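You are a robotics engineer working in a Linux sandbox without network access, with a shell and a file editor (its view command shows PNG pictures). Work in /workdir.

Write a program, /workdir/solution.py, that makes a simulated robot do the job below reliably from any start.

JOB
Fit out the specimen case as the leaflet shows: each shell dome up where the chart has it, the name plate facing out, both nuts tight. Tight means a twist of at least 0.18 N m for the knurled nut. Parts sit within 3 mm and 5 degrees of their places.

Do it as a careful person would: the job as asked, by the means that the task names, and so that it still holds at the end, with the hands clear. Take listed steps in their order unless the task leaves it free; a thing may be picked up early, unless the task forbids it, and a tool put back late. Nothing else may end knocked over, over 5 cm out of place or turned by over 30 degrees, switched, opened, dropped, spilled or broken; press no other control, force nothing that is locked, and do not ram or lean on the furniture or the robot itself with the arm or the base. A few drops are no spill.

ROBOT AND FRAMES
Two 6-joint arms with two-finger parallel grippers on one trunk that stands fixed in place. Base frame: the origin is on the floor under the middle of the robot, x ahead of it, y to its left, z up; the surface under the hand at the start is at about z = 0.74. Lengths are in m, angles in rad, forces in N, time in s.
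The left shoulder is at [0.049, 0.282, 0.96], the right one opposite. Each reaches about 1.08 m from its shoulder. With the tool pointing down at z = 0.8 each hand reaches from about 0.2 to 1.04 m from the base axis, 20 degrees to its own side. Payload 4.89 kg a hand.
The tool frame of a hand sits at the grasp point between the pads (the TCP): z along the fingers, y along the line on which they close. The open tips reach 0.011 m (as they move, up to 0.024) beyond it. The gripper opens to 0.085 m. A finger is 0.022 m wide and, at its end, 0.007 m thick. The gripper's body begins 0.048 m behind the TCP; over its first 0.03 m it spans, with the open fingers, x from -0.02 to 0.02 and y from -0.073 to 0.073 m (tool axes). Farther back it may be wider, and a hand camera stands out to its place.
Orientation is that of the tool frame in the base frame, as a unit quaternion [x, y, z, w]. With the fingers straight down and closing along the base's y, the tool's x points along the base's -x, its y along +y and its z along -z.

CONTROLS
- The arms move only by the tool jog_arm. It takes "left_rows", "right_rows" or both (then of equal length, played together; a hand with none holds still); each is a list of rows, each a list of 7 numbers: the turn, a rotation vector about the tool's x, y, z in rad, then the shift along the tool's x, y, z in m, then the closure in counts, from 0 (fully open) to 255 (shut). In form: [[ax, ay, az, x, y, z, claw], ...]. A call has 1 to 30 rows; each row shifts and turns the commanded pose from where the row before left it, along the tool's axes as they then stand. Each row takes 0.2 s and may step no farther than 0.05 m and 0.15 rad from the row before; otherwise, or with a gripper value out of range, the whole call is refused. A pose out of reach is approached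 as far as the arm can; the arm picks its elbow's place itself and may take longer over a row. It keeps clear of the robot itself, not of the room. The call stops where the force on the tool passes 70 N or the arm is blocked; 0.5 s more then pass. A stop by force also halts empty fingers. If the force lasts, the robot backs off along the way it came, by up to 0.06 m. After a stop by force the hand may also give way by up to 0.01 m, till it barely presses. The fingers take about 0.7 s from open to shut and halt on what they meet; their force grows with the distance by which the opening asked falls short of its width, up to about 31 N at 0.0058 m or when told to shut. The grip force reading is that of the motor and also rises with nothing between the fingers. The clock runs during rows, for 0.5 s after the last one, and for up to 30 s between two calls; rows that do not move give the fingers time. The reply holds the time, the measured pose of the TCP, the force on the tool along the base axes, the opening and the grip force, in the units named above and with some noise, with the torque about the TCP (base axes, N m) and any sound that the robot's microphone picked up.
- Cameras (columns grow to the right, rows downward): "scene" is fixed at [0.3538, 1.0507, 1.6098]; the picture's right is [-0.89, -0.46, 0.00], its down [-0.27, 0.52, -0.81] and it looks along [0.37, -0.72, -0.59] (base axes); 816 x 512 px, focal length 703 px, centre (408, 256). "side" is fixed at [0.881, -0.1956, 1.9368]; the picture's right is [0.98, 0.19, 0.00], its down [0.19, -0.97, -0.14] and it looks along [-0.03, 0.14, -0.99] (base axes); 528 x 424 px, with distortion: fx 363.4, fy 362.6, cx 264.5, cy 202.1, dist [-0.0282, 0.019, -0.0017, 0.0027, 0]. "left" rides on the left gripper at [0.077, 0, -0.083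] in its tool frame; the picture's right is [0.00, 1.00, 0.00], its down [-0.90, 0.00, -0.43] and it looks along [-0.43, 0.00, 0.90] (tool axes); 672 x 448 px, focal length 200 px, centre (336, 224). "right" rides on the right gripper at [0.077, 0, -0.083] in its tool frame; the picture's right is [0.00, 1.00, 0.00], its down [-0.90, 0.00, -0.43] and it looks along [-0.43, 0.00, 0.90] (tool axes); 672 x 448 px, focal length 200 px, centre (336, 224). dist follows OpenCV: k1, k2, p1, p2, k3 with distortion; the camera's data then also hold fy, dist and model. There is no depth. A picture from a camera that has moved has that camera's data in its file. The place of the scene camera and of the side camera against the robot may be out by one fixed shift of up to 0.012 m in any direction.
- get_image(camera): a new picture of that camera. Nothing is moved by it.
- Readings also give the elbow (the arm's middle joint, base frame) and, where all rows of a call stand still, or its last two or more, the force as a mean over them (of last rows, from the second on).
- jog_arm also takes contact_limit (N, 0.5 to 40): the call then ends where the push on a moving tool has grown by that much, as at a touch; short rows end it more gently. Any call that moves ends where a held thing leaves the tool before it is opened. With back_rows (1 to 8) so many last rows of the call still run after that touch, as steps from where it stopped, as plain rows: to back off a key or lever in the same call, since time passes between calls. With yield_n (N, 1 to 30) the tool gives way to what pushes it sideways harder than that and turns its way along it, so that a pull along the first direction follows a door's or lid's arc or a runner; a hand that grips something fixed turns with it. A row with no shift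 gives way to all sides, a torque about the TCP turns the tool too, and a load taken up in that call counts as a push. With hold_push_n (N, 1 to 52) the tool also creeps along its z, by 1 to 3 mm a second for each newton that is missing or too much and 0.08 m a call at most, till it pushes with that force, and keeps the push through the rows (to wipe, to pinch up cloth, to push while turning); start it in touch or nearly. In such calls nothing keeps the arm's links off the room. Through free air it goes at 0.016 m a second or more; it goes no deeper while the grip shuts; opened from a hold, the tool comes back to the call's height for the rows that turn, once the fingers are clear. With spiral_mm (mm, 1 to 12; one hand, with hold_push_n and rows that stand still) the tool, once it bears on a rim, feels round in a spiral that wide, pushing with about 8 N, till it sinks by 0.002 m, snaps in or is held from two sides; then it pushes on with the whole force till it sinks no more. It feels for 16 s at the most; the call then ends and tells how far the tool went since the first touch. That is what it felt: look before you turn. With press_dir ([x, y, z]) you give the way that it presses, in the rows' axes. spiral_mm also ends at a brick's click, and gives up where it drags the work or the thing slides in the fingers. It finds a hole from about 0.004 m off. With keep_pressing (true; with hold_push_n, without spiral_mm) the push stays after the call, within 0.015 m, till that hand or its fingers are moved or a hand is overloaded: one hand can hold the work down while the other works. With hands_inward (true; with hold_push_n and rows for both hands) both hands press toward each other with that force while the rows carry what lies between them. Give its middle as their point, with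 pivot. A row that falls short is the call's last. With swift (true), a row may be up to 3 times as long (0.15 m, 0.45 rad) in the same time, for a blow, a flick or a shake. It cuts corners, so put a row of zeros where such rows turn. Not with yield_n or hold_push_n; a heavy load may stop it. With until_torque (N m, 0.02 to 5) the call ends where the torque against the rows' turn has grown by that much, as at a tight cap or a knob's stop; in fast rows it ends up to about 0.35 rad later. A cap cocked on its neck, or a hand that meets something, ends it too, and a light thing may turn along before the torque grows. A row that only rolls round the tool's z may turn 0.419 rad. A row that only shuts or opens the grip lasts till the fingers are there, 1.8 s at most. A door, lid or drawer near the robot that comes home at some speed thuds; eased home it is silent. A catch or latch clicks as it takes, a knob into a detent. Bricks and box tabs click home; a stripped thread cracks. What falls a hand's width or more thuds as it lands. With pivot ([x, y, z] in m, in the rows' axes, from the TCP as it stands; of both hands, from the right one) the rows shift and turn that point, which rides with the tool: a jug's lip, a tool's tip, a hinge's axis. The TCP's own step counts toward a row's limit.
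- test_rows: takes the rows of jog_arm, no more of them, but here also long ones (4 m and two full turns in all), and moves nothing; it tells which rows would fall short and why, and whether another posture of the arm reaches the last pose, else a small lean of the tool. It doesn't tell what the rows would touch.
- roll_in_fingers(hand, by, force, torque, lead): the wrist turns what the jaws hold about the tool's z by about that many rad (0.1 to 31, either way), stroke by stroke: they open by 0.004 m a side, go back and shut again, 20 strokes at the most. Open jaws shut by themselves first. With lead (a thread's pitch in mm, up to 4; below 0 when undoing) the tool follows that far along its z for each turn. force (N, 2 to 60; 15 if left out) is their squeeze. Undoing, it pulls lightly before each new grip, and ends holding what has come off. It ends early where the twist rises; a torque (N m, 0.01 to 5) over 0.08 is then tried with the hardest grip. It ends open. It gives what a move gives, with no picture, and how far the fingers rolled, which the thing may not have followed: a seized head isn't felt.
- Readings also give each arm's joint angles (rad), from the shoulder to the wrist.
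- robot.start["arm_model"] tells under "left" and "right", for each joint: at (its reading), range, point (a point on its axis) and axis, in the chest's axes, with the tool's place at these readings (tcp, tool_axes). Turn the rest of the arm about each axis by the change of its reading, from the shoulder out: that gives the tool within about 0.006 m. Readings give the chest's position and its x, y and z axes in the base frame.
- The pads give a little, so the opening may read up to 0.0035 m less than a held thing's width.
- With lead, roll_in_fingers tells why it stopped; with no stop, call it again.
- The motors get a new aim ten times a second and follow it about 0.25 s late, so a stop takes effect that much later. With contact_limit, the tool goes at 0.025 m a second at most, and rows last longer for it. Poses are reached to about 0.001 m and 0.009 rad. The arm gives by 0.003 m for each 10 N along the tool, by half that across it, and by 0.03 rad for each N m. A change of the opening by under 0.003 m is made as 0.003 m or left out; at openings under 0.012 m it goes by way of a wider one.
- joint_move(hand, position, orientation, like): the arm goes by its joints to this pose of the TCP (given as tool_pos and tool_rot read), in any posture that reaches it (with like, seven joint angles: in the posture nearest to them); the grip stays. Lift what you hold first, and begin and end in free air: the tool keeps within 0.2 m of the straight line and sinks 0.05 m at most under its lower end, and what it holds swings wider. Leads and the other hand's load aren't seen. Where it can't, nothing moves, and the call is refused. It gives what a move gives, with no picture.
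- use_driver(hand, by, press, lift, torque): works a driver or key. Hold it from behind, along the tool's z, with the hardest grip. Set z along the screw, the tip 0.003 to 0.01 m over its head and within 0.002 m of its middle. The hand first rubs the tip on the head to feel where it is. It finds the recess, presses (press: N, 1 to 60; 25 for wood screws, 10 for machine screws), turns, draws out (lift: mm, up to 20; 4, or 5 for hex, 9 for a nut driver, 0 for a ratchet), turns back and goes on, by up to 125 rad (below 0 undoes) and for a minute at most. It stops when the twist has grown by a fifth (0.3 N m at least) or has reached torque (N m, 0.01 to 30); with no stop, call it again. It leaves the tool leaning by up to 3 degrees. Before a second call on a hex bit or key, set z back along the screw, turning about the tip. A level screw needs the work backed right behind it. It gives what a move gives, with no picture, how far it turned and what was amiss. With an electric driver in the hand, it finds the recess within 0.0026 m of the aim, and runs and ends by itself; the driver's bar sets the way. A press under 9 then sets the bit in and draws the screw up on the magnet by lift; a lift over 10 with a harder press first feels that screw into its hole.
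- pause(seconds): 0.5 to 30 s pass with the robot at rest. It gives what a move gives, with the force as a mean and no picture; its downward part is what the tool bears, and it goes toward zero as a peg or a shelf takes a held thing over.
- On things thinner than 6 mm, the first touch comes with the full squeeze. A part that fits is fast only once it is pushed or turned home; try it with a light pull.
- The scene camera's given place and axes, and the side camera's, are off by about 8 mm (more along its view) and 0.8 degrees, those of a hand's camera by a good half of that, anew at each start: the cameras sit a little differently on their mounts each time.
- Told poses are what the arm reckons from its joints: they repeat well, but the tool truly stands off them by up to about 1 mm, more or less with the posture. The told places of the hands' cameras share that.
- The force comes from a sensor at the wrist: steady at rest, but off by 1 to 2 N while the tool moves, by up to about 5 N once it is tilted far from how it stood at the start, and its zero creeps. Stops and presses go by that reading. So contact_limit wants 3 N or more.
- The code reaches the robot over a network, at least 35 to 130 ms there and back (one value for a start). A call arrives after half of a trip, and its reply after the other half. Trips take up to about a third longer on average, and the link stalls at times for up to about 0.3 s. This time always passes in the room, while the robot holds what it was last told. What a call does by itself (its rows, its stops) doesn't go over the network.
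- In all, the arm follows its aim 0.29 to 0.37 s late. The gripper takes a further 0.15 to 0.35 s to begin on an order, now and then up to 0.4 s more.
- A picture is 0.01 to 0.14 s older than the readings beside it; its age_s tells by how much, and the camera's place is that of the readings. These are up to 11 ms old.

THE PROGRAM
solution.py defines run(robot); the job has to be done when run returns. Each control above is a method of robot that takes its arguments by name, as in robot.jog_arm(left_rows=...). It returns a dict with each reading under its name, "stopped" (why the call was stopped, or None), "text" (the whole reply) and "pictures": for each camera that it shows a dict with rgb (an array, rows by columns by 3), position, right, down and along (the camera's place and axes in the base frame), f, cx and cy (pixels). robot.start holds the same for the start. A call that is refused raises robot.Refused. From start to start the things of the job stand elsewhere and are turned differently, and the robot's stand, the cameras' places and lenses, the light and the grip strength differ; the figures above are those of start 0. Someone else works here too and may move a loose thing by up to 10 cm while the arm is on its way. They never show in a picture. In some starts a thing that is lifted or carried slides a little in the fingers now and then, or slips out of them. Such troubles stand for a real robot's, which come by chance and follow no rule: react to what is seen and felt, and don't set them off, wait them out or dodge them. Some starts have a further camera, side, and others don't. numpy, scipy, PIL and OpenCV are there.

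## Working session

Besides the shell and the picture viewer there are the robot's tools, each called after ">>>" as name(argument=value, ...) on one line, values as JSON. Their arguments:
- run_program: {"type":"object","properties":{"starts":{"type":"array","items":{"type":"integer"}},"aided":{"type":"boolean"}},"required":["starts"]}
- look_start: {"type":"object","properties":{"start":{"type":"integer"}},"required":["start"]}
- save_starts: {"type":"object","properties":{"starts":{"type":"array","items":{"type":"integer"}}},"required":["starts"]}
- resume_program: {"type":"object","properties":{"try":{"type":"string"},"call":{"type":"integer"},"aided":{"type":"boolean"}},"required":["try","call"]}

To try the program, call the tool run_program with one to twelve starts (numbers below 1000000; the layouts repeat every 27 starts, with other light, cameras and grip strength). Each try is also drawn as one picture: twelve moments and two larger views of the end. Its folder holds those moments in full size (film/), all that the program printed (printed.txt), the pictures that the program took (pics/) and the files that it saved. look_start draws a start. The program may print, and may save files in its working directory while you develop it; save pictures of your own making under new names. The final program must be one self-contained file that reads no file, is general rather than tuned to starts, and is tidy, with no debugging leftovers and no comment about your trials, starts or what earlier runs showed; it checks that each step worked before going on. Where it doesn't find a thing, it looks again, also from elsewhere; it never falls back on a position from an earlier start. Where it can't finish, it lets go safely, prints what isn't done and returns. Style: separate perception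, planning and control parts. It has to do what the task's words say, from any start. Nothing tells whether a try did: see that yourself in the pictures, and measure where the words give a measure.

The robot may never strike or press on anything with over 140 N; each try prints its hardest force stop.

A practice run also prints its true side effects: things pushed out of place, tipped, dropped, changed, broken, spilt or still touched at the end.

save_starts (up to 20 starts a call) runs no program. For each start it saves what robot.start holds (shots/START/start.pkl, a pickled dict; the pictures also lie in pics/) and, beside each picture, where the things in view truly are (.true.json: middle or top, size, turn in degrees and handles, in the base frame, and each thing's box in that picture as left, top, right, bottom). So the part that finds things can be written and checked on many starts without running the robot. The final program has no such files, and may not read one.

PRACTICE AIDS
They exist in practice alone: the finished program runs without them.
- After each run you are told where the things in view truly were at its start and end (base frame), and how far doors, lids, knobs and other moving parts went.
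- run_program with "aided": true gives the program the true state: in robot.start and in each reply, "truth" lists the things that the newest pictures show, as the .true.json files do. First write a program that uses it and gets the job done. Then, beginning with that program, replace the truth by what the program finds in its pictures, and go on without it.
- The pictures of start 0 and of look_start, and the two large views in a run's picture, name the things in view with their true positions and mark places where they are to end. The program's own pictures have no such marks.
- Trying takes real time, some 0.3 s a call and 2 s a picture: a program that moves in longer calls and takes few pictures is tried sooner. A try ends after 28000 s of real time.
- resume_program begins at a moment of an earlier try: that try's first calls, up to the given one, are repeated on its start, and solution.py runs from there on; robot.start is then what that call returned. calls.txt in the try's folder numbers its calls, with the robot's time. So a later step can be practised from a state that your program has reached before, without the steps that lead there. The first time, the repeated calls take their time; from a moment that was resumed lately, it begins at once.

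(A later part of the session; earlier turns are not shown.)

>>> run_program(starts=[268,235,236,237,238,239,240,242,243,244,245,246], aided=true)

```text
start 268: the program ran to its end; ended at 1344 s after 498 calls; force stops 0; side effects: none; picture: runs/038_start268/film.png
truly, at the start (base frame, m): specimen case middle [0.936, 0.055, 0.767], turned -91.0 degrees; long divider middle [0.81, -0.18, 0.761], turned 0.0 degrees; short divider middle [0.93, -0.285, 0.761], turned -90.0 degrees; short divider middle [0.888, -0.285, 0.761], turned -90.0 degrees; short divider middle [0.846, -0.285, 0.761], turned -90.0 degrees; short divider middle [0.804, -0.285, 0.761], turned -90.0 degrees; name plate middle [0.74, -0.286, 0.762], turned -90.0 degrees; fan scallop middle [0.627, 0.358, 0.746], turned 28.0 degrees; young paua middle [0.888, 0.526, 0.747], turned 13.0 degrees; rock mussel middle [0.777, 0.439, 0.747], turned 81.0 degrees; ribbed cockle middle [0.7, 0.391, 0.748], turned 83.0 degrees; sea urchin middle [0.754, 0.338, 0.75], turned -177.0 degrees; spotted cowrie middle [0.778, 0.275, 0.75], turned 34.0 degrees; turban snail middle [0.988, 0.478, 0.752], turned 26.0 degrees; violet snail middle [0.933, 0.404, 0.75], turned -129.0 degrees; cushion star middle [0.856, 0.287, 0.746], turned 24.0 degrees
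truly, at the end (base frame, m): specimen case middle [0.937, 0.054, 0.767], turned -93.0 degrees; long divider middle [0.94, 0.054, 0.761], turned 87.0 degrees; short divider middle [0.935, -0.043, 0.761], turned -3.0 degrees; short divider middle [0.938, 0.022, 0.761], turned -3.0 degrees; short divider middle [0.941, 0.087, 0.761], turned -3.0 degrees; short divider middle [0.944, 0.151, 0.761], turned -3.0 degrees; name plate middle [0.858, 0.058, 0.762], turned -93.0 degrees; fan scallop middle [0.981, 0.183, 0.754], turned 74.0 degrees; young paua middle [0.979, 0.118, 0.755], turned 87.0 degrees; rock mussel middle [0.975, 0.053, 0.755], turned 87.0 degrees; ribbed cockle middle [0.973, -0.013, 0.756], turned 125.0 degrees; sea urchin middle [0.97, -0.077, 0.758], turned -131.0 degrees; spotted cowrie middle [0.911, 0.186, 0.757], turned 87.0 degrees; turban snail middle [0.908, 0.12, 0.76], turned 65.0 degrees; violet snail middle [0.906, 0.055, 0.758], turned -83.0 degrees; cushion star middle [0.902, -0.008, 0.754], turned 64.0 degrees
282 placing the ribbed cockle: the left hand missed its grip

start 235: the program ran to its end; ended at 1313 s after 510 calls; force stops 0; side effects: none; picture: runs/038_start235/film.png
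truly, at the start (base frame, m): specimen case middle [0.936, -0.078, 0.767], turned -89.0 degrees; long divider middle [0.808, -0.339, 0.761], turned -10.0 degrees; short divider middle [0.909, -0.462, 0.761], turned -100.0 degrees; short divider middle [0.868, -0.455, 0.761], turned -100.0 degrees; short divider middle [0.826, -0.448, 0.761], turned -100.0 degrees; short divider middle [0.785, -0.441, 0.761], turned -100.0 degrees; name plate middle [0.722, -0.43, 0.762], turned -100.0 degrees; fan scallop middle [0.834, 0.335, 0.746], turned 107.0 degrees; young paua middle [0.831, 0.183, 0.747], turned -56.0 degrees; rock mussel middle [0.671, 0.214, 0.747], turned 148.0 degrees; ribbed cockle middle [0.969, 0.267, 0.748], turned -96.0 degrees; sea urchin middle [0.922, 0.171, 0.75], turned -70.0 degrees; spotted cowrie middle [0.683, 0.14, 0.75], turned -89.0 degrees; turban snail middle [0.657, 0.282, 0.752], turned -120.0 degrees; violet snail middle [0.736, 0.208, 0.75], turned 160.0 degrees; cushion star middle [0.833, 0.27, 0.746], turned 23.0 degrees
truly, at the end (base frame, m): specimen case middle [0.935, -0.078, 0.767], turned -89.0 degrees; long divider middle [0.938, -0.078, 0.761], turned 91.0 degrees; short divider middle [0.94, -0.176, 0.761], turned 1.0 degrees; short divider middle [0.939, -0.11, 0.761], turned 1.0 degrees; short divider middle [0.937, -0.045, 0.761], turned 1.0 degrees; short divider middle [0.936, 0.02, 0.761], turned 1.0 degrees; name plate middle [0.857, -0.08, 0.762], turned -89.0 degrees; fan scallop middle [0.971, 0.054, 0.754], turned 157.0 degrees; young paua middle [0.972, -0.014, 0.755], turned -90.0 degrees; rock mussel middle [0.974, -0.078, 0.755], turned 91.0 degrees; ribbed cockle middle [0.975, -0.142, 0.756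], turned -46.0 degrees; sea urchin middle [0.977, -0.207, 0.758], turned -20.0 degrees; spotted cowrie middle [0.901, 0.051, 0.757], turned -91.0 degrees; turban snail middle [0.9, -0.014, 0.76], turned -129.0 degrees; violet snail middle [0.903, -0.079, 0.758], turned -149.0 degrees; cushion star middle [0.905, -0.143, 0.754], turned 32.0 degrees

start 236: the program ran to its end; ended at 1262 s after 475 calls; force stops 0; side effects: none; picture: runs/038_start236/film.png
truly, at the start (base frame, m): specimen case middle [0.914, -0.041, 0.767], turned -86.0 degrees; long divider middle [0.832, -0.27, 0.761], turned -2.0 degrees; short divider middle [0.949, -0.379, 0.761], turned -92.0 degrees; short divider middle [0.907, -0.377, 0.761], turned -92.0 degrees; short divider middle [0.865, -0.376, 0.761], turned -92.0 degrees; short divider middle [0.823, -0.375, 0.761], turned -92.0 degrees; name plate middle [0.759, -0.373, 0.762], turned -92.0 degrees; fan scallop middle [0.942, 0.215, 0.746], turned -131.0 degrees; young paua middle [0.769, 0.256, 0.747], turned 2.0 degrees; rock mussel middle [1.071, 0.461, 0.747], turned 57.0 degrees; ribbed cockle middle [0.7, 0.315, 0.748], turned -10.0 degrees; sea urchin middle [0.684, 0.42, 0.75], turned 178.0 degrees; spotted cowrie middle [0.781, 0.18, 0.75], turned -85.0 degrees; turban snail middle [0.713, 0.201, 0.752], turned -3.0 degrees; violet snail middle [0.658, 0.253, 0.75], turned 58.0 degrees; cushion star middle [0.639, 0.353, 0.746], turned 20.0 degrees
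truly, at the end (base frame, m): specimen case middle [0.912, -0.041, 0.767], turned -86.0 degrees; long divider middle [0.915, -0.04, 0.761], turned 94.0 degrees; short divider middle [0.923, -0.138, 0.761], turned 4.0 degrees; short divider middle [0.918, -0.073, 0.761], turned 4.0 degrees; short divider middle [0.913, -0.008, 0.761], turned 4.0 degrees; short divider middle [0.908, 0.057, 0.761], turned 4.0 degrees; name plate middle [0.834, -0.046, 0.762], turned -86.0 degrees; fan scallop middle [0.941, 0.091, 0.754], turned -174.0 degrees; young paua middle [0.946, 0.026, 0.755], turned -85.0 degrees; rock mussel middle [0.951, -0.037, 0.755], turned 95.0 degrees; ribbed cockle middle [0.956, -0.104, 0.756], turned -55.0 degrees; sea urchin middle [0.961, -0.167, 0.758], turned 133.0 degrees; spotted cowrie middle [0.87, 0.086, 0.757], turned -85.0 degrees; turban snail middle [0.875, 0.022, 0.76], turned -48.0 degrees; violet snail middle [0.879, -0.044, 0.758], turned 13.0 degrees; cushion star middle [0.885, -0.107, 0.754], turned 71.0 degrees

start 237: the program ran to its end; ended at 1346 s after 520 calls; force stops 0; side effects: none; picture: runs/038_start237/film.png
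truly, at the start (base frame, m): specimen case middle [0.911, -0.058, 0.767], turned -95.0 degrees; long divider middle [0.83, -0.341, 0.761], turned -3.0 degrees; short divider middle [0.945, -0.451, 0.761], turned -93.0 degrees; short divider middle [0.903, -0.449, 0.761], turned -93.0 degrees; short divider middle [0.861, -0.447, 0.761], turned -93.0 degrees; short divider middle [0.819, -0.445, 0.761], turned -93.0 degrees; name plate middle [0.755, -0.442, 0.762], turned -93.0 degrees; fan scallop middle [0.64, 0.356, 0.746], turned -120.0 degrees; young paua middle [0.936, 0.419, 0.747], turned 163.0 degrees; rock mussel middle [0.961, 0.186, 0.747], turned -59.0 degrees; ribbed cockle middle [0.984, 0.329, 0.748], turned -173.0 degrees; sea urchin middle [0.902, 0.188, 0.75], turned 89.0 degrees; spotted cowrie middle [0.705, 0.221, 0.75], turned 52.0 degrees; turban snail middle [0.849, 0.243, 0.752], turned -71.0 degrees; violet snail middle [0.884, 0.338, 0.75], turned -127.0 degrees; cushion star middle [0.737, 0.3, 0.746], turned 145.0 degrees
truly, at the end (base frame, m): specimen case middle [0.912, -0.059, 0.767], turned -95.0 degrees; long divider middle [0.915, -0.059, 0.761], turned 85.0 degrees; short divider middle [0.907, -0.156, 0.761], turned -5.0 degrees; short divider middle [0.912, -0.092, 0.761], turned -5.0 degrees; short divider middle [0.918, -0.027, 0.761], turned -5.0 degrees; short divider middle [0.924, 0.038, 0.761], turned -5.0 degrees; name plate middle [0.834, -0.052, 0.762], turned -95.0 degrees; fan scallop middle [0.962, 0.067, 0.754], turned -174.0 degrees; young paua middle [0.956, 0.002, 0.755], turned 85.0 degrees; rock mussel middle [0.951, -0.063, 0.755], turned -94.0 degrees; ribbed cockle middle [0.944, -0.129, 0.756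], turned 139.0 degrees; sea urchin middle [0.94, -0.193, 0.758], turned 35.0 degrees; spotted cowrie middle [0.892, 0.073, 0.757], turned 84.0 degrees; turban snail middle [0.886, 0.009, 0.76], turned -126.0 degrees; violet snail middle [0.88, -0.057, 0.758], turned 179.0 degrees; cushion star middle [0.873, -0.119, 0.754], turned 108.0 degrees
126 short divider 2: the right hand was stopped in row 8 (right hand): the held thing left the tool; the commanded pose is now the measured one
481 second nut: the right hand missed its grip

start 238: the program ran to its end; ended at 5172 s after 2347 calls; force stops 0; side effects: none; picture: runs/038_start238/film.png
truly, at the start (base frame, m): specimen case middle [0.912, -0.004, 0.767], turned -95.0 degrees; long divider middle [0.838, -0.292, 0.761], turned -5.0 degrees; short divider middle [0.948, -0.408, 0.761], turned -95.0 degrees; short divider middle [0.907, -0.404, 0.761], turned -95.0 degrees; short divider middle [0.865, -0.4, 0.761], turned -95.0 degrees; short divider middle [0.823, -0.396, 0.761], turned -95.0 degrees; name plate middle [0.759, -0.391, 0.762], turned -95.0 degrees; fan scallop middle [0.944, 0.456, 0.746], turned -71.0 degrees; young paua middle [0.706, 0.182, 0.747], turned -22.0 degrees; rock mussel middle [0.693, 0.305, 0.747], turned -24.0 degrees; ribbed cockle middle [0.993, 0.264, 0.748], turned 180.0 degrees; sea urchin middle [0.787, 0.24, 0.75], turned 70.0 degrees; spotted cowrie middle [0.791, 0.323, 0.75], turned 16.0 degrees; turban snail middle [0.617, 0.255, 0.752], turned -2.0 degrees; violet snail middle [1.054, 0.274, 0.75], turned -147.0 degrees; cushion star middle [0.742, 0.477, 0.746], turned -84.0 degrees
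truly, at the end (base frame, m): specimen case middle [0.696, -0.443, 0.785], turned -89.0 degrees; long divider middle [0.7, -0.442, 0.779], turned 91.0 degrees; short divider middle [0.709, -0.54, 0.794], turned 0.0 degrees; short divider middle [0.7, -0.475, 0.779], turned 1.0 degrees; short divider middle [0.699, -0.41, 0.779], turned 1.0 degrees; short divider middle [0.698, -0.345, 0.78], turned 1.0 degrees; name plate middle [0.766, -0.444, 0.759], turned -95.0 degrees; fan scallop middle [0.68, 0.299, 0.746], turned 73.0 degrees; young paua middle [0.75, 0.221, 0.747], turned -89.0 degrees; rock mussel middle [0.811, 0.541, 0.747], turned -89.0 degrees; ribbed cockle middle [0.889, 0.45, 0.748], turned -37.0 degrees; sea urchin middle [0.73, 0.501, 0.75], turned -147.0 degrees; spotted cowrie middle [0.891, 0.25, 0.75], turned 89.0 degrees; turban snail middle [0.79, 0.42, 0.752], turned 141.0 degrees; violet snail middle [0.77, 0.34, 0.75], turned -4.0 degrees; cushion star middle [0.684, 0.42, 0.746], turned -4.0 degrees
here it was
1747 checking the spotted cowrie: the case is not where it was
1763 checking the spotted cowrie: the case is not where it was
1780 checking the sea urchin: the case is not where it was
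1798 checking the sea urchin: the case is not where it was
1815 checking the ribbed cockle: the case is not where it was
1832 checking the ribbed cockle: the case is not where it was
1848 checking the rock mussel: the case is not where it was
1863 checking the rock mussel: the case is not where it was
1878 checking the young paua: the case is not where it was
1893 checking the young paua: the case is not where it was
1909 checking the fan scallop: the case is not where it was
1925 checking the fan scallop: the case is not where it was
1942 checking the wedge clam: the case is not where it was
1960 checking the wedge clam: the case is not where it was
1977 checking the cushion star: the case is not where it was
1993 checking the cushion star: the case is not where it was
2009 checking the violet snail: the case is not where it was
2025 checking the violet snail: the case is not where it was
2041 checking the turban snail: the case is not where it was
2057 checking the turban snail: the case is not where it was
2073 checking the spotted cowrie: the case is not where it was
2089 checking the spotted cowrie: the case is not where it was
2106 checking the sea urchin: the case is not where it was
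2124 checking the sea urchin: the case is not where it was
2141 checking the ribbed cockle: the case is not where it was
2158 checking the ribbed cockle: the case is not where it was
2174 checking the rock mussel: the case is not where it was
2189 checking the rock mussel: the case is not where it was
2205 checking the young paua: the case is not where it was
2220 checking the young paua: the case is not where it was
2236 checking the fan scallop: the case is not where it was
2252 checking the fan scallop: the case is not where it was
2259 FAILED ['checking the wedge clam', 'checking the cushion star', 'checking the violet snail', 'checking the turban snail', 'checking the spotted cowrie', 'checking the sea urchin', 'checking the ribbed cockle', 'checking the rock mussel', 'checking the young paua', 'checking the fan scallop']
2270 lid: the case is not where it was
2284 lid: the case is not where it was
2298 lid: the case is not where it was
2312 lid: the case is not where it was
2326 lid: the case is not where it was
2340 lid: the case is not where it was
2345 FAILED ['lid']

start 239: the program ran to its end; ended at 1348 s after 494 calls; force stops 0; side effects: none; picture: runs/038_start239/film.png
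truly, at the start (base frame, m): specimen case middle [0.919, -0.053, 0.767], turned -94.0 degrees; long divider middle [0.822, -0.298, 0.761], turned 2.0 degrees; short divider middle [0.946, -0.397, 0.761], turned -88.0 degrees; short divider middle [0.904, -0.399, 0.761], turned -88.0 degrees; short divider middle [0.862, -0.401, 0.761], turned -88.0 degrees; short divider middle [0.82, -0.403, 0.761], turned -88.0 degrees; name plate middle [0.756, -0.406, 0.762], turned -88.0 degrees; fan scallop middle [0.839, 0.464, 0.746], turned 69.0 degrees; young paua middle [0.645, 0.182, 0.747], turned -54.0 degrees; rock mussel middle [0.964, 0.313, 0.747], turned -81.0 degrees; ribbed cockle middle [0.715, 0.375, 0.748], turned 67.0 degrees; sea urchin middle [0.765, 0.24, 0.75], turned 1.0 degrees; spotted cowrie middle [0.92, 0.371, 0.75], turned -89.0 degrees; turban snail middle [0.649, 0.269, 0.752], turned -19.0 degrees; violet snail middle [0.898, 0.214, 0.75], turned 154.0 degrees; cushion star middle [0.961, 0.199, 0.746], turned 100.0 degrees
truly, at the end (base frame, m): specimen case middle [0.917, -0.052, 0.767], turned -95.0 degrees; long divider middle [0.921, -0.052, 0.761], turned 85.0 degrees; short divider middle [0.912, -0.149, 0.761], turned -5.0 degrees; short divider middle [0.918, -0.084, 0.761], turned -5.0 degrees; short divider middle [0.924, -0.019, 0.761], turned -5.0 degrees; short divider middle [0.929, 0.045, 0.761], turned -5.0 degrees; name plate middle [0.838, -0.045, 0.762], turned -95.0 degrees; fan scallop middle [0.968, 0.074, 0.754], turned 114.0 degrees; young paua middle [0.96, 0.009, 0.755], turned -93.0 degrees; rock mussel middle [0.957, -0.056, 0.755], turned -94.0 degrees; ribbed cockle middle [0.951, -0.12, 0.756], turned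 111.0 degrees; sea urchin middle [0.946, -0.184, 0.758], turned 46.0 degrees; spotted cowrie middle [0.896, 0.08, 0.757], turned -96.0 degrees; turban snail middle [0.891, 0.015, 0.76], turned 25.0 degrees; violet snail middle [0.886, -0.049, 0.758], turned -162.0 degrees; cushion star middle [0.879, -0.114, 0.754], turned 171.0 degrees

start 240: the program ran to its end; ended at 1360 s after 480 calls; force stops 0; side effects: none; picture: runs/038_start240/film.png
truly, at the start (base frame, m): specimen case middle [0.905, -0.06, 0.767], turned -90.0 degrees; long divider middle [0.786, -0.292, 0.761], turned 6.0 degrees; short divider middle [0.917, -0.384, 0.761], turned -84.0 degrees; short divider middle [0.875, -0.389, 0.761], turned -84.0 degrees; short divider middle [0.833, -0.393, 0.761], turned -84.0 degrees; short divider middle [0.792, -0.397, 0.761], turned -84.0 degrees; name plate middle [0.728, -0.404, 0.762], turned -84.0 degrees; fan scallop middle [0.991, 0.266, 0.746], turned -112.0 degrees; young paua middle [1.006, 0.191, 0.747], turned 115.0 degrees; rock mussel middle [0.815, 0.431, 0.747], turned 164.0 degrees; ribbed cockle middle [0.939, 0.336, 0.748], turned -132.0 degrees; sea urchin middle [0.785, 0.373, 0.75], turned 94.0 degrees; spotted cowrie middle [0.787, 0.307, 0.75], turned 144.0 degrees; turban snail middle [0.805, 0.193, 0.752], turned 123.0 degrees; violet snail middle [0.909, 0.175, 0.75], turned -6.0 degrees; cushion star middle [0.621, 0.204, 0.746], turned 90.0 degrees
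truly, at the end (base frame, m): specimen case middle [0.904, -0.06, 0.767], turned -89.0 degrees; long divider middle [0.907, -0.06, 0.761], turned 91.0 degrees; short divider middle [0.909, -0.157, 0.761], turned 1.0 degrees; short divider middle [0.908, -0.092, 0.761], turned 1.0 degrees; short divider middle [0.907, -0.027, 0.761], turned 1.0 degrees; short divider middle [0.906, 0.038, 0.761], turned 1.0 degrees; name plate middle [0.825, -0.061, 0.762], turned -89.0 degrees; fan scallop middle [0.941, 0.071, 0.754], turned -69.0 degrees; young paua middle [0.942, 0.006, 0.755], turned 92.0 degrees; rock mussel middle [0.944, -0.059, 0.755], turned 92.0 degrees; ribbed cockle middle [0.945, -0.124, 0.756], turned -82.0 degrees; sea urchin middle [0.945, -0.19, 0.758], turned 144.0 degrees; spotted cowrie middle [0.87, 0.07, 0.757], turned 94.0 degrees; turban snail middle [0.871, 0.005, 0.76], turned 173.0 degrees; violet snail middle [0.873, -0.06, 0.758], turned 45.0 degrees; cushion star middle [0.872, -0.125, 0.754], turned 140.0 degrees

start 242: the program ran to its end; ended at 1277 s after 462 calls; force stops 0; side effects: none; picture: runs/038_start242/film.png
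truly, at the start (base frame, m): specimen case middle [0.936, -0.01, 0.767], turned -88.0 degrees; long divider middle [0.788, -0.252, 0.761], turned 3.0 degrees; short divider middle [0.914, -0.351, 0.761], turned -87.0 degrees; short divider middle [0.872, -0.353, 0.761], turned -87.0 degrees; short divider middle [0.83, -0.355, 0.761], turned -87.0 degrees; short divider middle [0.788, -0.357, 0.761], turned -87.0 degrees; name plate middle [0.724, -0.361, 0.762], turned -87.0 degrees; fan scallop middle [0.815, 0.44, 0.746], turned 0.0 degrees; young paua middle [0.986, 0.304, 0.747], turned 97.0 degrees; rock mussel middle [0.675, 0.394, 0.747], turned 167.0 degrees; ribbed cockle middle [0.88, 0.5, 0.748], turned -172.0 degrees; sea urchin middle [0.948, 0.488, 0.75], turned -128.0 degrees; spotted cowrie middle [0.818, 0.313, 0.75], turned -15.0 degrees; turban snail middle [0.655, 0.262, 0.752], turned -8.0 degrees; violet snail middle [0.906, 0.378, 0.75], turned -32.0 degrees; cushion star middle [0.906, 0.291, 0.746], turned -69.0 degrees
truly, at the end (base frame, m): specimen case middle [0.935, -0.009, 0.767], turned -87.0 degrees; long divider middle [0.939, -0.009, 0.761], turned 93.0 degrees; short divider middle [0.943, -0.106, 0.761], turned 3.0 degrees; short divider middle [0.94, -0.041, 0.761], turned 3.0 degrees; short divider middle [0.937, 0.024, 0.761], turned 3.0 degrees; short divider middle [0.934, 0.089, 0.761], turned 3.0 degrees; name plate middle [0.857, -0.012, 0.762], turned -88.0 degrees; fan scallop middle [0.968, 0.123, 0.754], turned 52.0 degrees; young paua middle [0.972, 0.058, 0.755], turned 90.0 degrees; rock mussel middle [0.974, -0.008, 0.755], turned 92.0 degrees; ribbed cockle middle [0.977, -0.073, 0.756], turned -121.0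 degrees; sea urchin middle [0.98, -0.136, 0.758], turned -77.0 degrees; spotted cowrie middle [0.898, 0.119, 0.757], turned -95.0 degrees; turban snail middle [0.902, 0.055, 0.76], turned 43.0 degrees; violet snail middle [0.904, -0.01, 0.758], turned 20.0 degrees; cushion star middle [0.907, -0.078, 0.754], turned -101.0 degrees

start 243: the program ran to its end; ended at 1356 s after 523 calls; force stops 0; side effects: none; picture: runs/038_start243/film.png
truly, at the start (base frame, m): specimen case middle [0.901, -0.05, 0.767], turned -90.0 degrees; long divider middle [0.812, -0.284, 0.761], turned -5.0 degrees; short divider middle [0.922, -0.4, 0.761], turned -95.0 degrees; short divider middle [0.88, -0.396, 0.761], turned -95.0 degrees; short divider middle [0.838, -0.392, 0.761], turned -95.0 degrees; short divider middle [0.796, -0.388, 0.761], turned -95.0 degrees; name plate middle [0.733, -0.382, 0.762], turned -95.0 degrees; fan scallop middle [0.645, 0.409, 0.746], turned -157.0 degrees; young paua middle [0.854, 0.272, 0.747], turned -160.0 degrees; rock mussel middle [0.808, 0.39, 0.747], turned 52.0 degrees; ribbed cockle middle [0.879, 0.18, 0.748], turned 41.0 degrees; sea urchin middle [0.781, 0.246, 0.75], turned 57.0 degrees; spotted cowrie middle [0.654, 0.238, 0.75], turned 173.0 degrees; turban snail middle [0.712, 0.423, 0.752], turned 104.0 degrees; violet snail middle [0.688, 0.299, 0.75], turned -143.0 degrees; cushion star middle [0.914, 0.395, 0.746], turned 99.0 degrees
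truly, at the end (base frame, m): specimen case middle [0.9, -0.049, 0.767], turned -90.0 degrees; long divider middle [0.904, -0.049, 0.761], turned 90.0 degrees; short divider middle [0.903, -0.147, 0.761], turned 0.0 degrees; short divider middle [0.903, -0.082, 0.761], turned 0.0 degrees; short divider middle [0.904, -0.017, 0.761], turned 0.0 degrees; short divider middle [0.904, 0.048, 0.761], turned 0.0 degrees; name plate middle [0.822, -0.049, 0.762], turned -90.0 degrees; fan scallop middle [0.94, 0.08, 0.754], turned 135.0 degrees; young paua middle [0.94, 0.016, 0.755], turned -89.0 degrees; rock mussel middle [0.94, -0.05, 0.755], turned 90.0 degrees; ribbed cockle middle [0.94, -0.114, 0.756], turned 51.0 degrees; sea urchin middle [0.939, -0.18, 0.758], turned 8.0 degrees; spotted cowrie middle [0.869, 0.081, 0.757], turned 86.0 degrees; turban snail middle [0.869, 0.015, 0.76], turned 55.0 degrees; violet snail middle [0.869, -0.05, 0.758], turned 168.0 degrees; cushion star middle [0.866, -0.114, 0.754], turned 139.0 degrees
27 case: the right hand was stopped in row 6 (right hand): the held thing left the tool; the commanded pose is now the measured one
217 placing the violet snail: the left hand was stopped in row 5 (left hand): the held thing left the tool; the commanded pose is now the measured one
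371 placing the fan scallop: the left hand lost what it held

start 244: the program ran to its end; ended at 1384 s after 519 calls; force stops 0; side effects: none; picture: runs/038_start244/film.png
truly, at the start (base frame, m): specimen case middle [0.901, -0.15, 0.767], turned -90.0 degrees; long divider middle [0.84, -0.397, 0.761], turned 6.0 degrees; short divider middle [0.97, -0.488, 0.761], turned -84.0 degrees; short divider middle [0.928, -0.493, 0.761], turned -84.0 degrees; short divider middle [0.887, -0.497, 0.761], turned -84.0 degrees; short divider middle [0.845, -0.502, 0.761], turned -84.0 degrees; name plate middle [0.781, -0.509, 0.762], turned -84.0 degrees; fan scallop middle [0.996, 0.308, 0.746], turned -157.0 degrees; young paua middle [0.992, 0.1, 0.747], turned -123.0 degrees; rock mussel middle [0.871, 0.379, 0.747], turned 152.0 degrees; ribbed cockle middle [0.846, 0.278, 0.748], turned -149.0 degrees; sea urchin middle [0.928, 0.115, 0.75], turned 93.0 degrees; spotted cowrie middle [0.744, 0.13, 0.75], turned 136.0 degrees; turban snail middle [0.738, 0.292, 0.752], turned 6.0 degrees; violet snail middle [1.038, -0.055, 0.75], turned 86.0 degrees; cushion star middle [0.835, 0.152, 0.746], turned -178.0 degrees
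truly, at the end (base frame, m): specimen case middle [0.902, -0.15, 0.767], turned -90.0 degrees; long divider middle [0.905, -0.15, 0.761], turned 90.0 degrees; short divider middle [0.905, -0.248, 0.761], turned 0.0 degrees; short divider middle [0.905, -0.183, 0.761], turned 0.0 degrees; short divider middle [0.905, -0.118, 0.761], turned 0.0 degrees; short divider middle [0.905, -0.053, 0.761], turned 0.0 degrees; name plate middle [0.823, -0.151, 0.762], turned -90.0 degrees; fan scallop middle [0.94, -0.022, 0.754], turned 159.0 degrees; young paua middle [0.941, -0.087, 0.755], turned -87.0 degrees; rock mussel middle [0.94, -0.15, 0.755], turned 86.0 degrees; ribbed cockle middle [0.941, -0.216, 0.756], turned 162.0 degrees; sea urchin middle [0.941, -0.282, 0.758], turned 51.0 degrees; spotted cowrie middle [0.869, -0.021, 0.757], turned 89.0 degrees; turban snail middle [0.87, -0.085, 0.76], turned -43.0 degrees; violet snail middle [0.87, -0.151, 0.758], turned 37.0 degrees; cushion star middle [0.868, -0.215, 0.754], turned 149.0 degrees

start 245: the program ran to its end; ended at 1354 s after 519 calls; force stops 0; side effects: none; picture: runs/038_start245/film.png
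truly, at the start (base frame, m): specimen case middle [0.9, 0.038, 0.767], turned -89.0 degrees; long divider middle [0.829, -0.192, 0.761], turned -1.0 degrees; short divider middle [0.948, -0.299, 0.761], turned -91.0 degrees; short divider middle [0.906, -0.298, 0.761], turned -91.0 degrees; short divider middle [0.864, -0.298, 0.761], turned -91.0 degrees; short divider middle [0.822, -0.297, 0.761], turned -91.0 degrees; name plate middle [0.758, -0.296, 0.762], turned -91.0 degrees; fan scallop middle [0.832, 0.301, 0.746], turned -50.0 degrees; young paua middle [0.973, 0.528, 0.747], turned 84.0 degrees; rock mussel middle [0.735, 0.327, 0.747], turned 79.0 degrees; ribbed cockle middle [0.706, 0.589, 0.748], turned -23.0 degrees; sea urchin middle [0.883, 0.39, 0.75], turned -26.0 degrees; spotted cowrie middle [0.821, 0.537, 0.75], turned -81.0 degrees; turban snail middle [0.956, 0.322, 0.752], turned 134.0 degrees; violet snail middle [0.886, 0.477, 0.75], turned 77.0 degrees; cushion star middle [0.657, 0.284, 0.746], turned -45.0 degrees
truly, at the end (base frame, m): specimen case middle [0.901, 0.038, 0.767], turned -89.0 degrees; long divider middle [0.905, 0.039, 0.761], turned 91.0 degrees; short divider middle [0.906, -0.059, 0.761], turned 1.0 degrees; short divider middle [0.905, 0.006, 0.761], turned 1.0 degrees; short divider middle [0.904, 0.071, 0.761], turned 1.0 degrees; short divider middle [0.903, 0.136, 0.761], turned 1.0 degrees; name plate middle [0.823, 0.036, 0.762], turned -89.0 degrees; fan scallop middle [0.939, 0.169, 0.754], turned -99.0 degrees; young paua middle [0.939, 0.105, 0.755], turned 90.0 degrees; rock mussel middle [0.94, 0.04, 0.755], turned 91.0 degrees; ribbed cockle middle [0.941, -0.025, 0.756], turned 27.0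 degrees; sea urchin middle [0.942, -0.091, 0.758], turned 25.0 degrees; spotted cowrie middle [0.868, 0.167, 0.757], turned -87.0 degrees; turban snail middle [0.87, 0.102, 0.76], turned 176.0 degrees; violet snail middle [0.87, 0.037, 0.758], turned 26.0 degrees; cushion star middle [0.872, -0.028, 0.754], turned -4.0 degrees
223 placing the violet snail: the left hand was stopped in row 6 (left hand): the held thing left the tool; the commanded pose is now the measured one
301 placing the sea urchin: the left hand was stopped in row 6 (left hand): the held thing left the tool; the commanded pose is now the measured one

start 246: the program ran to its end; ended at 1300 s after 468 calls; force stops 0; side effects: none; picture: runs/038_start246/film.png
truly, at the start (base frame, m): specimen case middle [0.913, 0.0, 0.767], turned -91.0 degrees; long divider middle [0.838, -0.249, 0.761], turned 3.0 degrees; short divider middle [0.963, -0.348, 0.761], turned -87.0 degrees; short divider middle [0.921, -0.35, 0.761], turned -87.0 degrees; short divider middle [0.879, -0.352, 0.761], turned -87.0 degrees; short divider middle [0.837, -0.355, 0.761], turned -87.0 degrees; name plate middle [0.773, -0.358, 0.762], turned -87.0 degrees; fan scallop middle [0.97, 0.245, 0.746], turned -179.0 degrees; young paua middle [0.906, 0.374, 0.747], turned 143.0 degrees; rock mussel middle [0.773, 0.24, 0.747], turned -173.0 degrees; ribbed cockle middle [0.63, 0.293, 0.748], turned -43.0 degrees; sea urchin middle [0.79, 0.423, 0.75], turned 64.0 degrees; spotted cowrie middle [0.894, 0.25, 0.75], turned -155.0 degrees; turban snail middle [0.933, 0.453, 0.752], turned 3.0 degrees; violet snail middle [0.692, 0.326, 0.75], turned 60.0 degrees; cushion star middle [0.822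, 0.321, 0.746], turned 49.0 degrees
truly, at the end (base frame, m): specimen case middle [0.913, -0.001, 0.767], turned -91.0 degrees; long divider middle [0.916, -0.001, 0.761], turned 89.0 degrees; short divider middle [0.914, -0.098, 0.761], turned -1.0 degrees; short divider middle [0.915, -0.033, 0.761], turned -1.0 degrees; short divider middle [0.916, 0.032, 0.761], turned -1.0 degrees; short divider middle [0.918, 0.097, 0.761], turned -1.0 degrees; name plate middle [0.835, 0.001, 0.762], turned -91.0 degrees; fan scallop middle [0.955, 0.127, 0.754], turned 127.0 degrees; young paua middle [0.953, 0.064, 0.755], turned 88.0 degrees; rock mussel middle [0.952, -0.001, 0.755], turned -90.0 degrees; ribbed cockle middle [0.95, -0.066, 0.756], turned -93.0 degrees; sea urchin middle [0.95, -0.131, 0.758], turned 14.0 degrees; spotted cowrie middle [0.884, 0.131, 0.757], turned -92.0 degrees; turban snail middle [0.883, 0.065, 0.76], turned -47.0 degrees; violet snail middle [0.881, 0.001, 0.758], turned 10.0 degrees; cushion star middle [0.882, -0.064, 0.754], turned 4.0 degrees
```

```bash
cd /workdir/dev; python3 check.py 038 final 2>&1 | cut -c1-220; grep -n '#!' ../runs/038_start238/log.txt | head -8 | cut -c1-200; grep -n "DONE" ../runs/038_start238/log.txt | head -20
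```

```text
235 scal 1.2 paua 1.8/-1 muss 1.0/0 cock 0.3 urch 1.0 cowr 1.1/-2 snaiT 1.3 snai 0.7 star 1.3
236 scal 0.6 paua 0.8/1 muss 1.1/1 cock 1.3 urch 1.1 cowr 0.5/1 snaiT 0.4 snai 1.1 star 1.1
237 scal 0.2 paua 0.4/0 muss 0.8/1 cock 2.1 urch 1.4 cowr 0.9/-1 snaiT 0.7 snai 0.9 star 2.2
238 long divider 17.0 tilt 2! short divider 15.9 tilt 15! short divider 15.1 tilt 2! short divider 15.0 tilt 2! short divider 16.0 tilt 2! name plate 147.9 tilt 88! scal 612.7! paua 597.8/-1! muss 985.4/-1! cock 968.3! u
239 scal 1.0 paua 1.6/2 muss 1.5/1 cock 1.0 urch 1.7 cowr 0.7/-1 snaiT 0.9 snai 1.0 star 0.5
240 scal 0.4 paua 0.4/1 muss 1.3/1 cock 1.2 urch 0.9 cowr 0.5/3 snaiT 0.4 snai 1.3 star 0.9
242 scal 0.7 paua 1.5/-3 muss 1.1/-1 cock 1.2 urch 0.8 cowr 1.7/-8! snaiT 2.5 snai 1.3 star 2.8
243 scal 1.1 paua 1.1/1 muss 1.4/0 cock 1.5 urch 0.9 cowr 0.9/-4 snaiT 1.4 snai 1.5 star 1.6
244 scal 1.8 paua 1.8/3 muss 0.6/-4 cock 0.9 urch 1.8 cowr 0.9/-1 snaiT 0.6 snai 0.9 star 1.5
245 scal 1.4 paua 1.2/-1 muss 1.2/0 cock 1.1 urch 0.2 cowr 1.5/2 snaiT 2.4 snai 1.4 star 2.3 clam 2.1/0
246 scal 1.9 paua 0.6/-1 muss 0.8/1 cock 0.5 urch 1.1 cowr 1.6/-1 snaiT 1.4 snai 1.3 star 3.0!
268 scal 1.1 paua 1.0/0 muss 0.7/0 cock 1.1 urch 1.3 cowr 0.5/0 snaiT 0.9 snai 1.9 star 1.4
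215:   #! short divider 3: a divider didn't go down into its slots
316:   #! short divider 4: a divider didn't go down into its slots
328:   #! short divider 4: the case is not where it was
335:   #! short divider 4: the case is not where it was
342:   #! short divider 4: the case is not where it was
349:   #! short divider 4: the case is not where it was
356:   #! short divider 4: the case is not where it was
359:   #! FAILED ['short divider 4']
26:   # DONE survey
55:   # DONE case
67:   # DONE left camera
79:   # DONE right camera
87:   # DONE search for the nuts
96:   # DONE search for the shells
122:   # DONE long divider
155:   # DONE short divider 1
180:   # DONE short divider 2
273:   # DONE short divider 3
```

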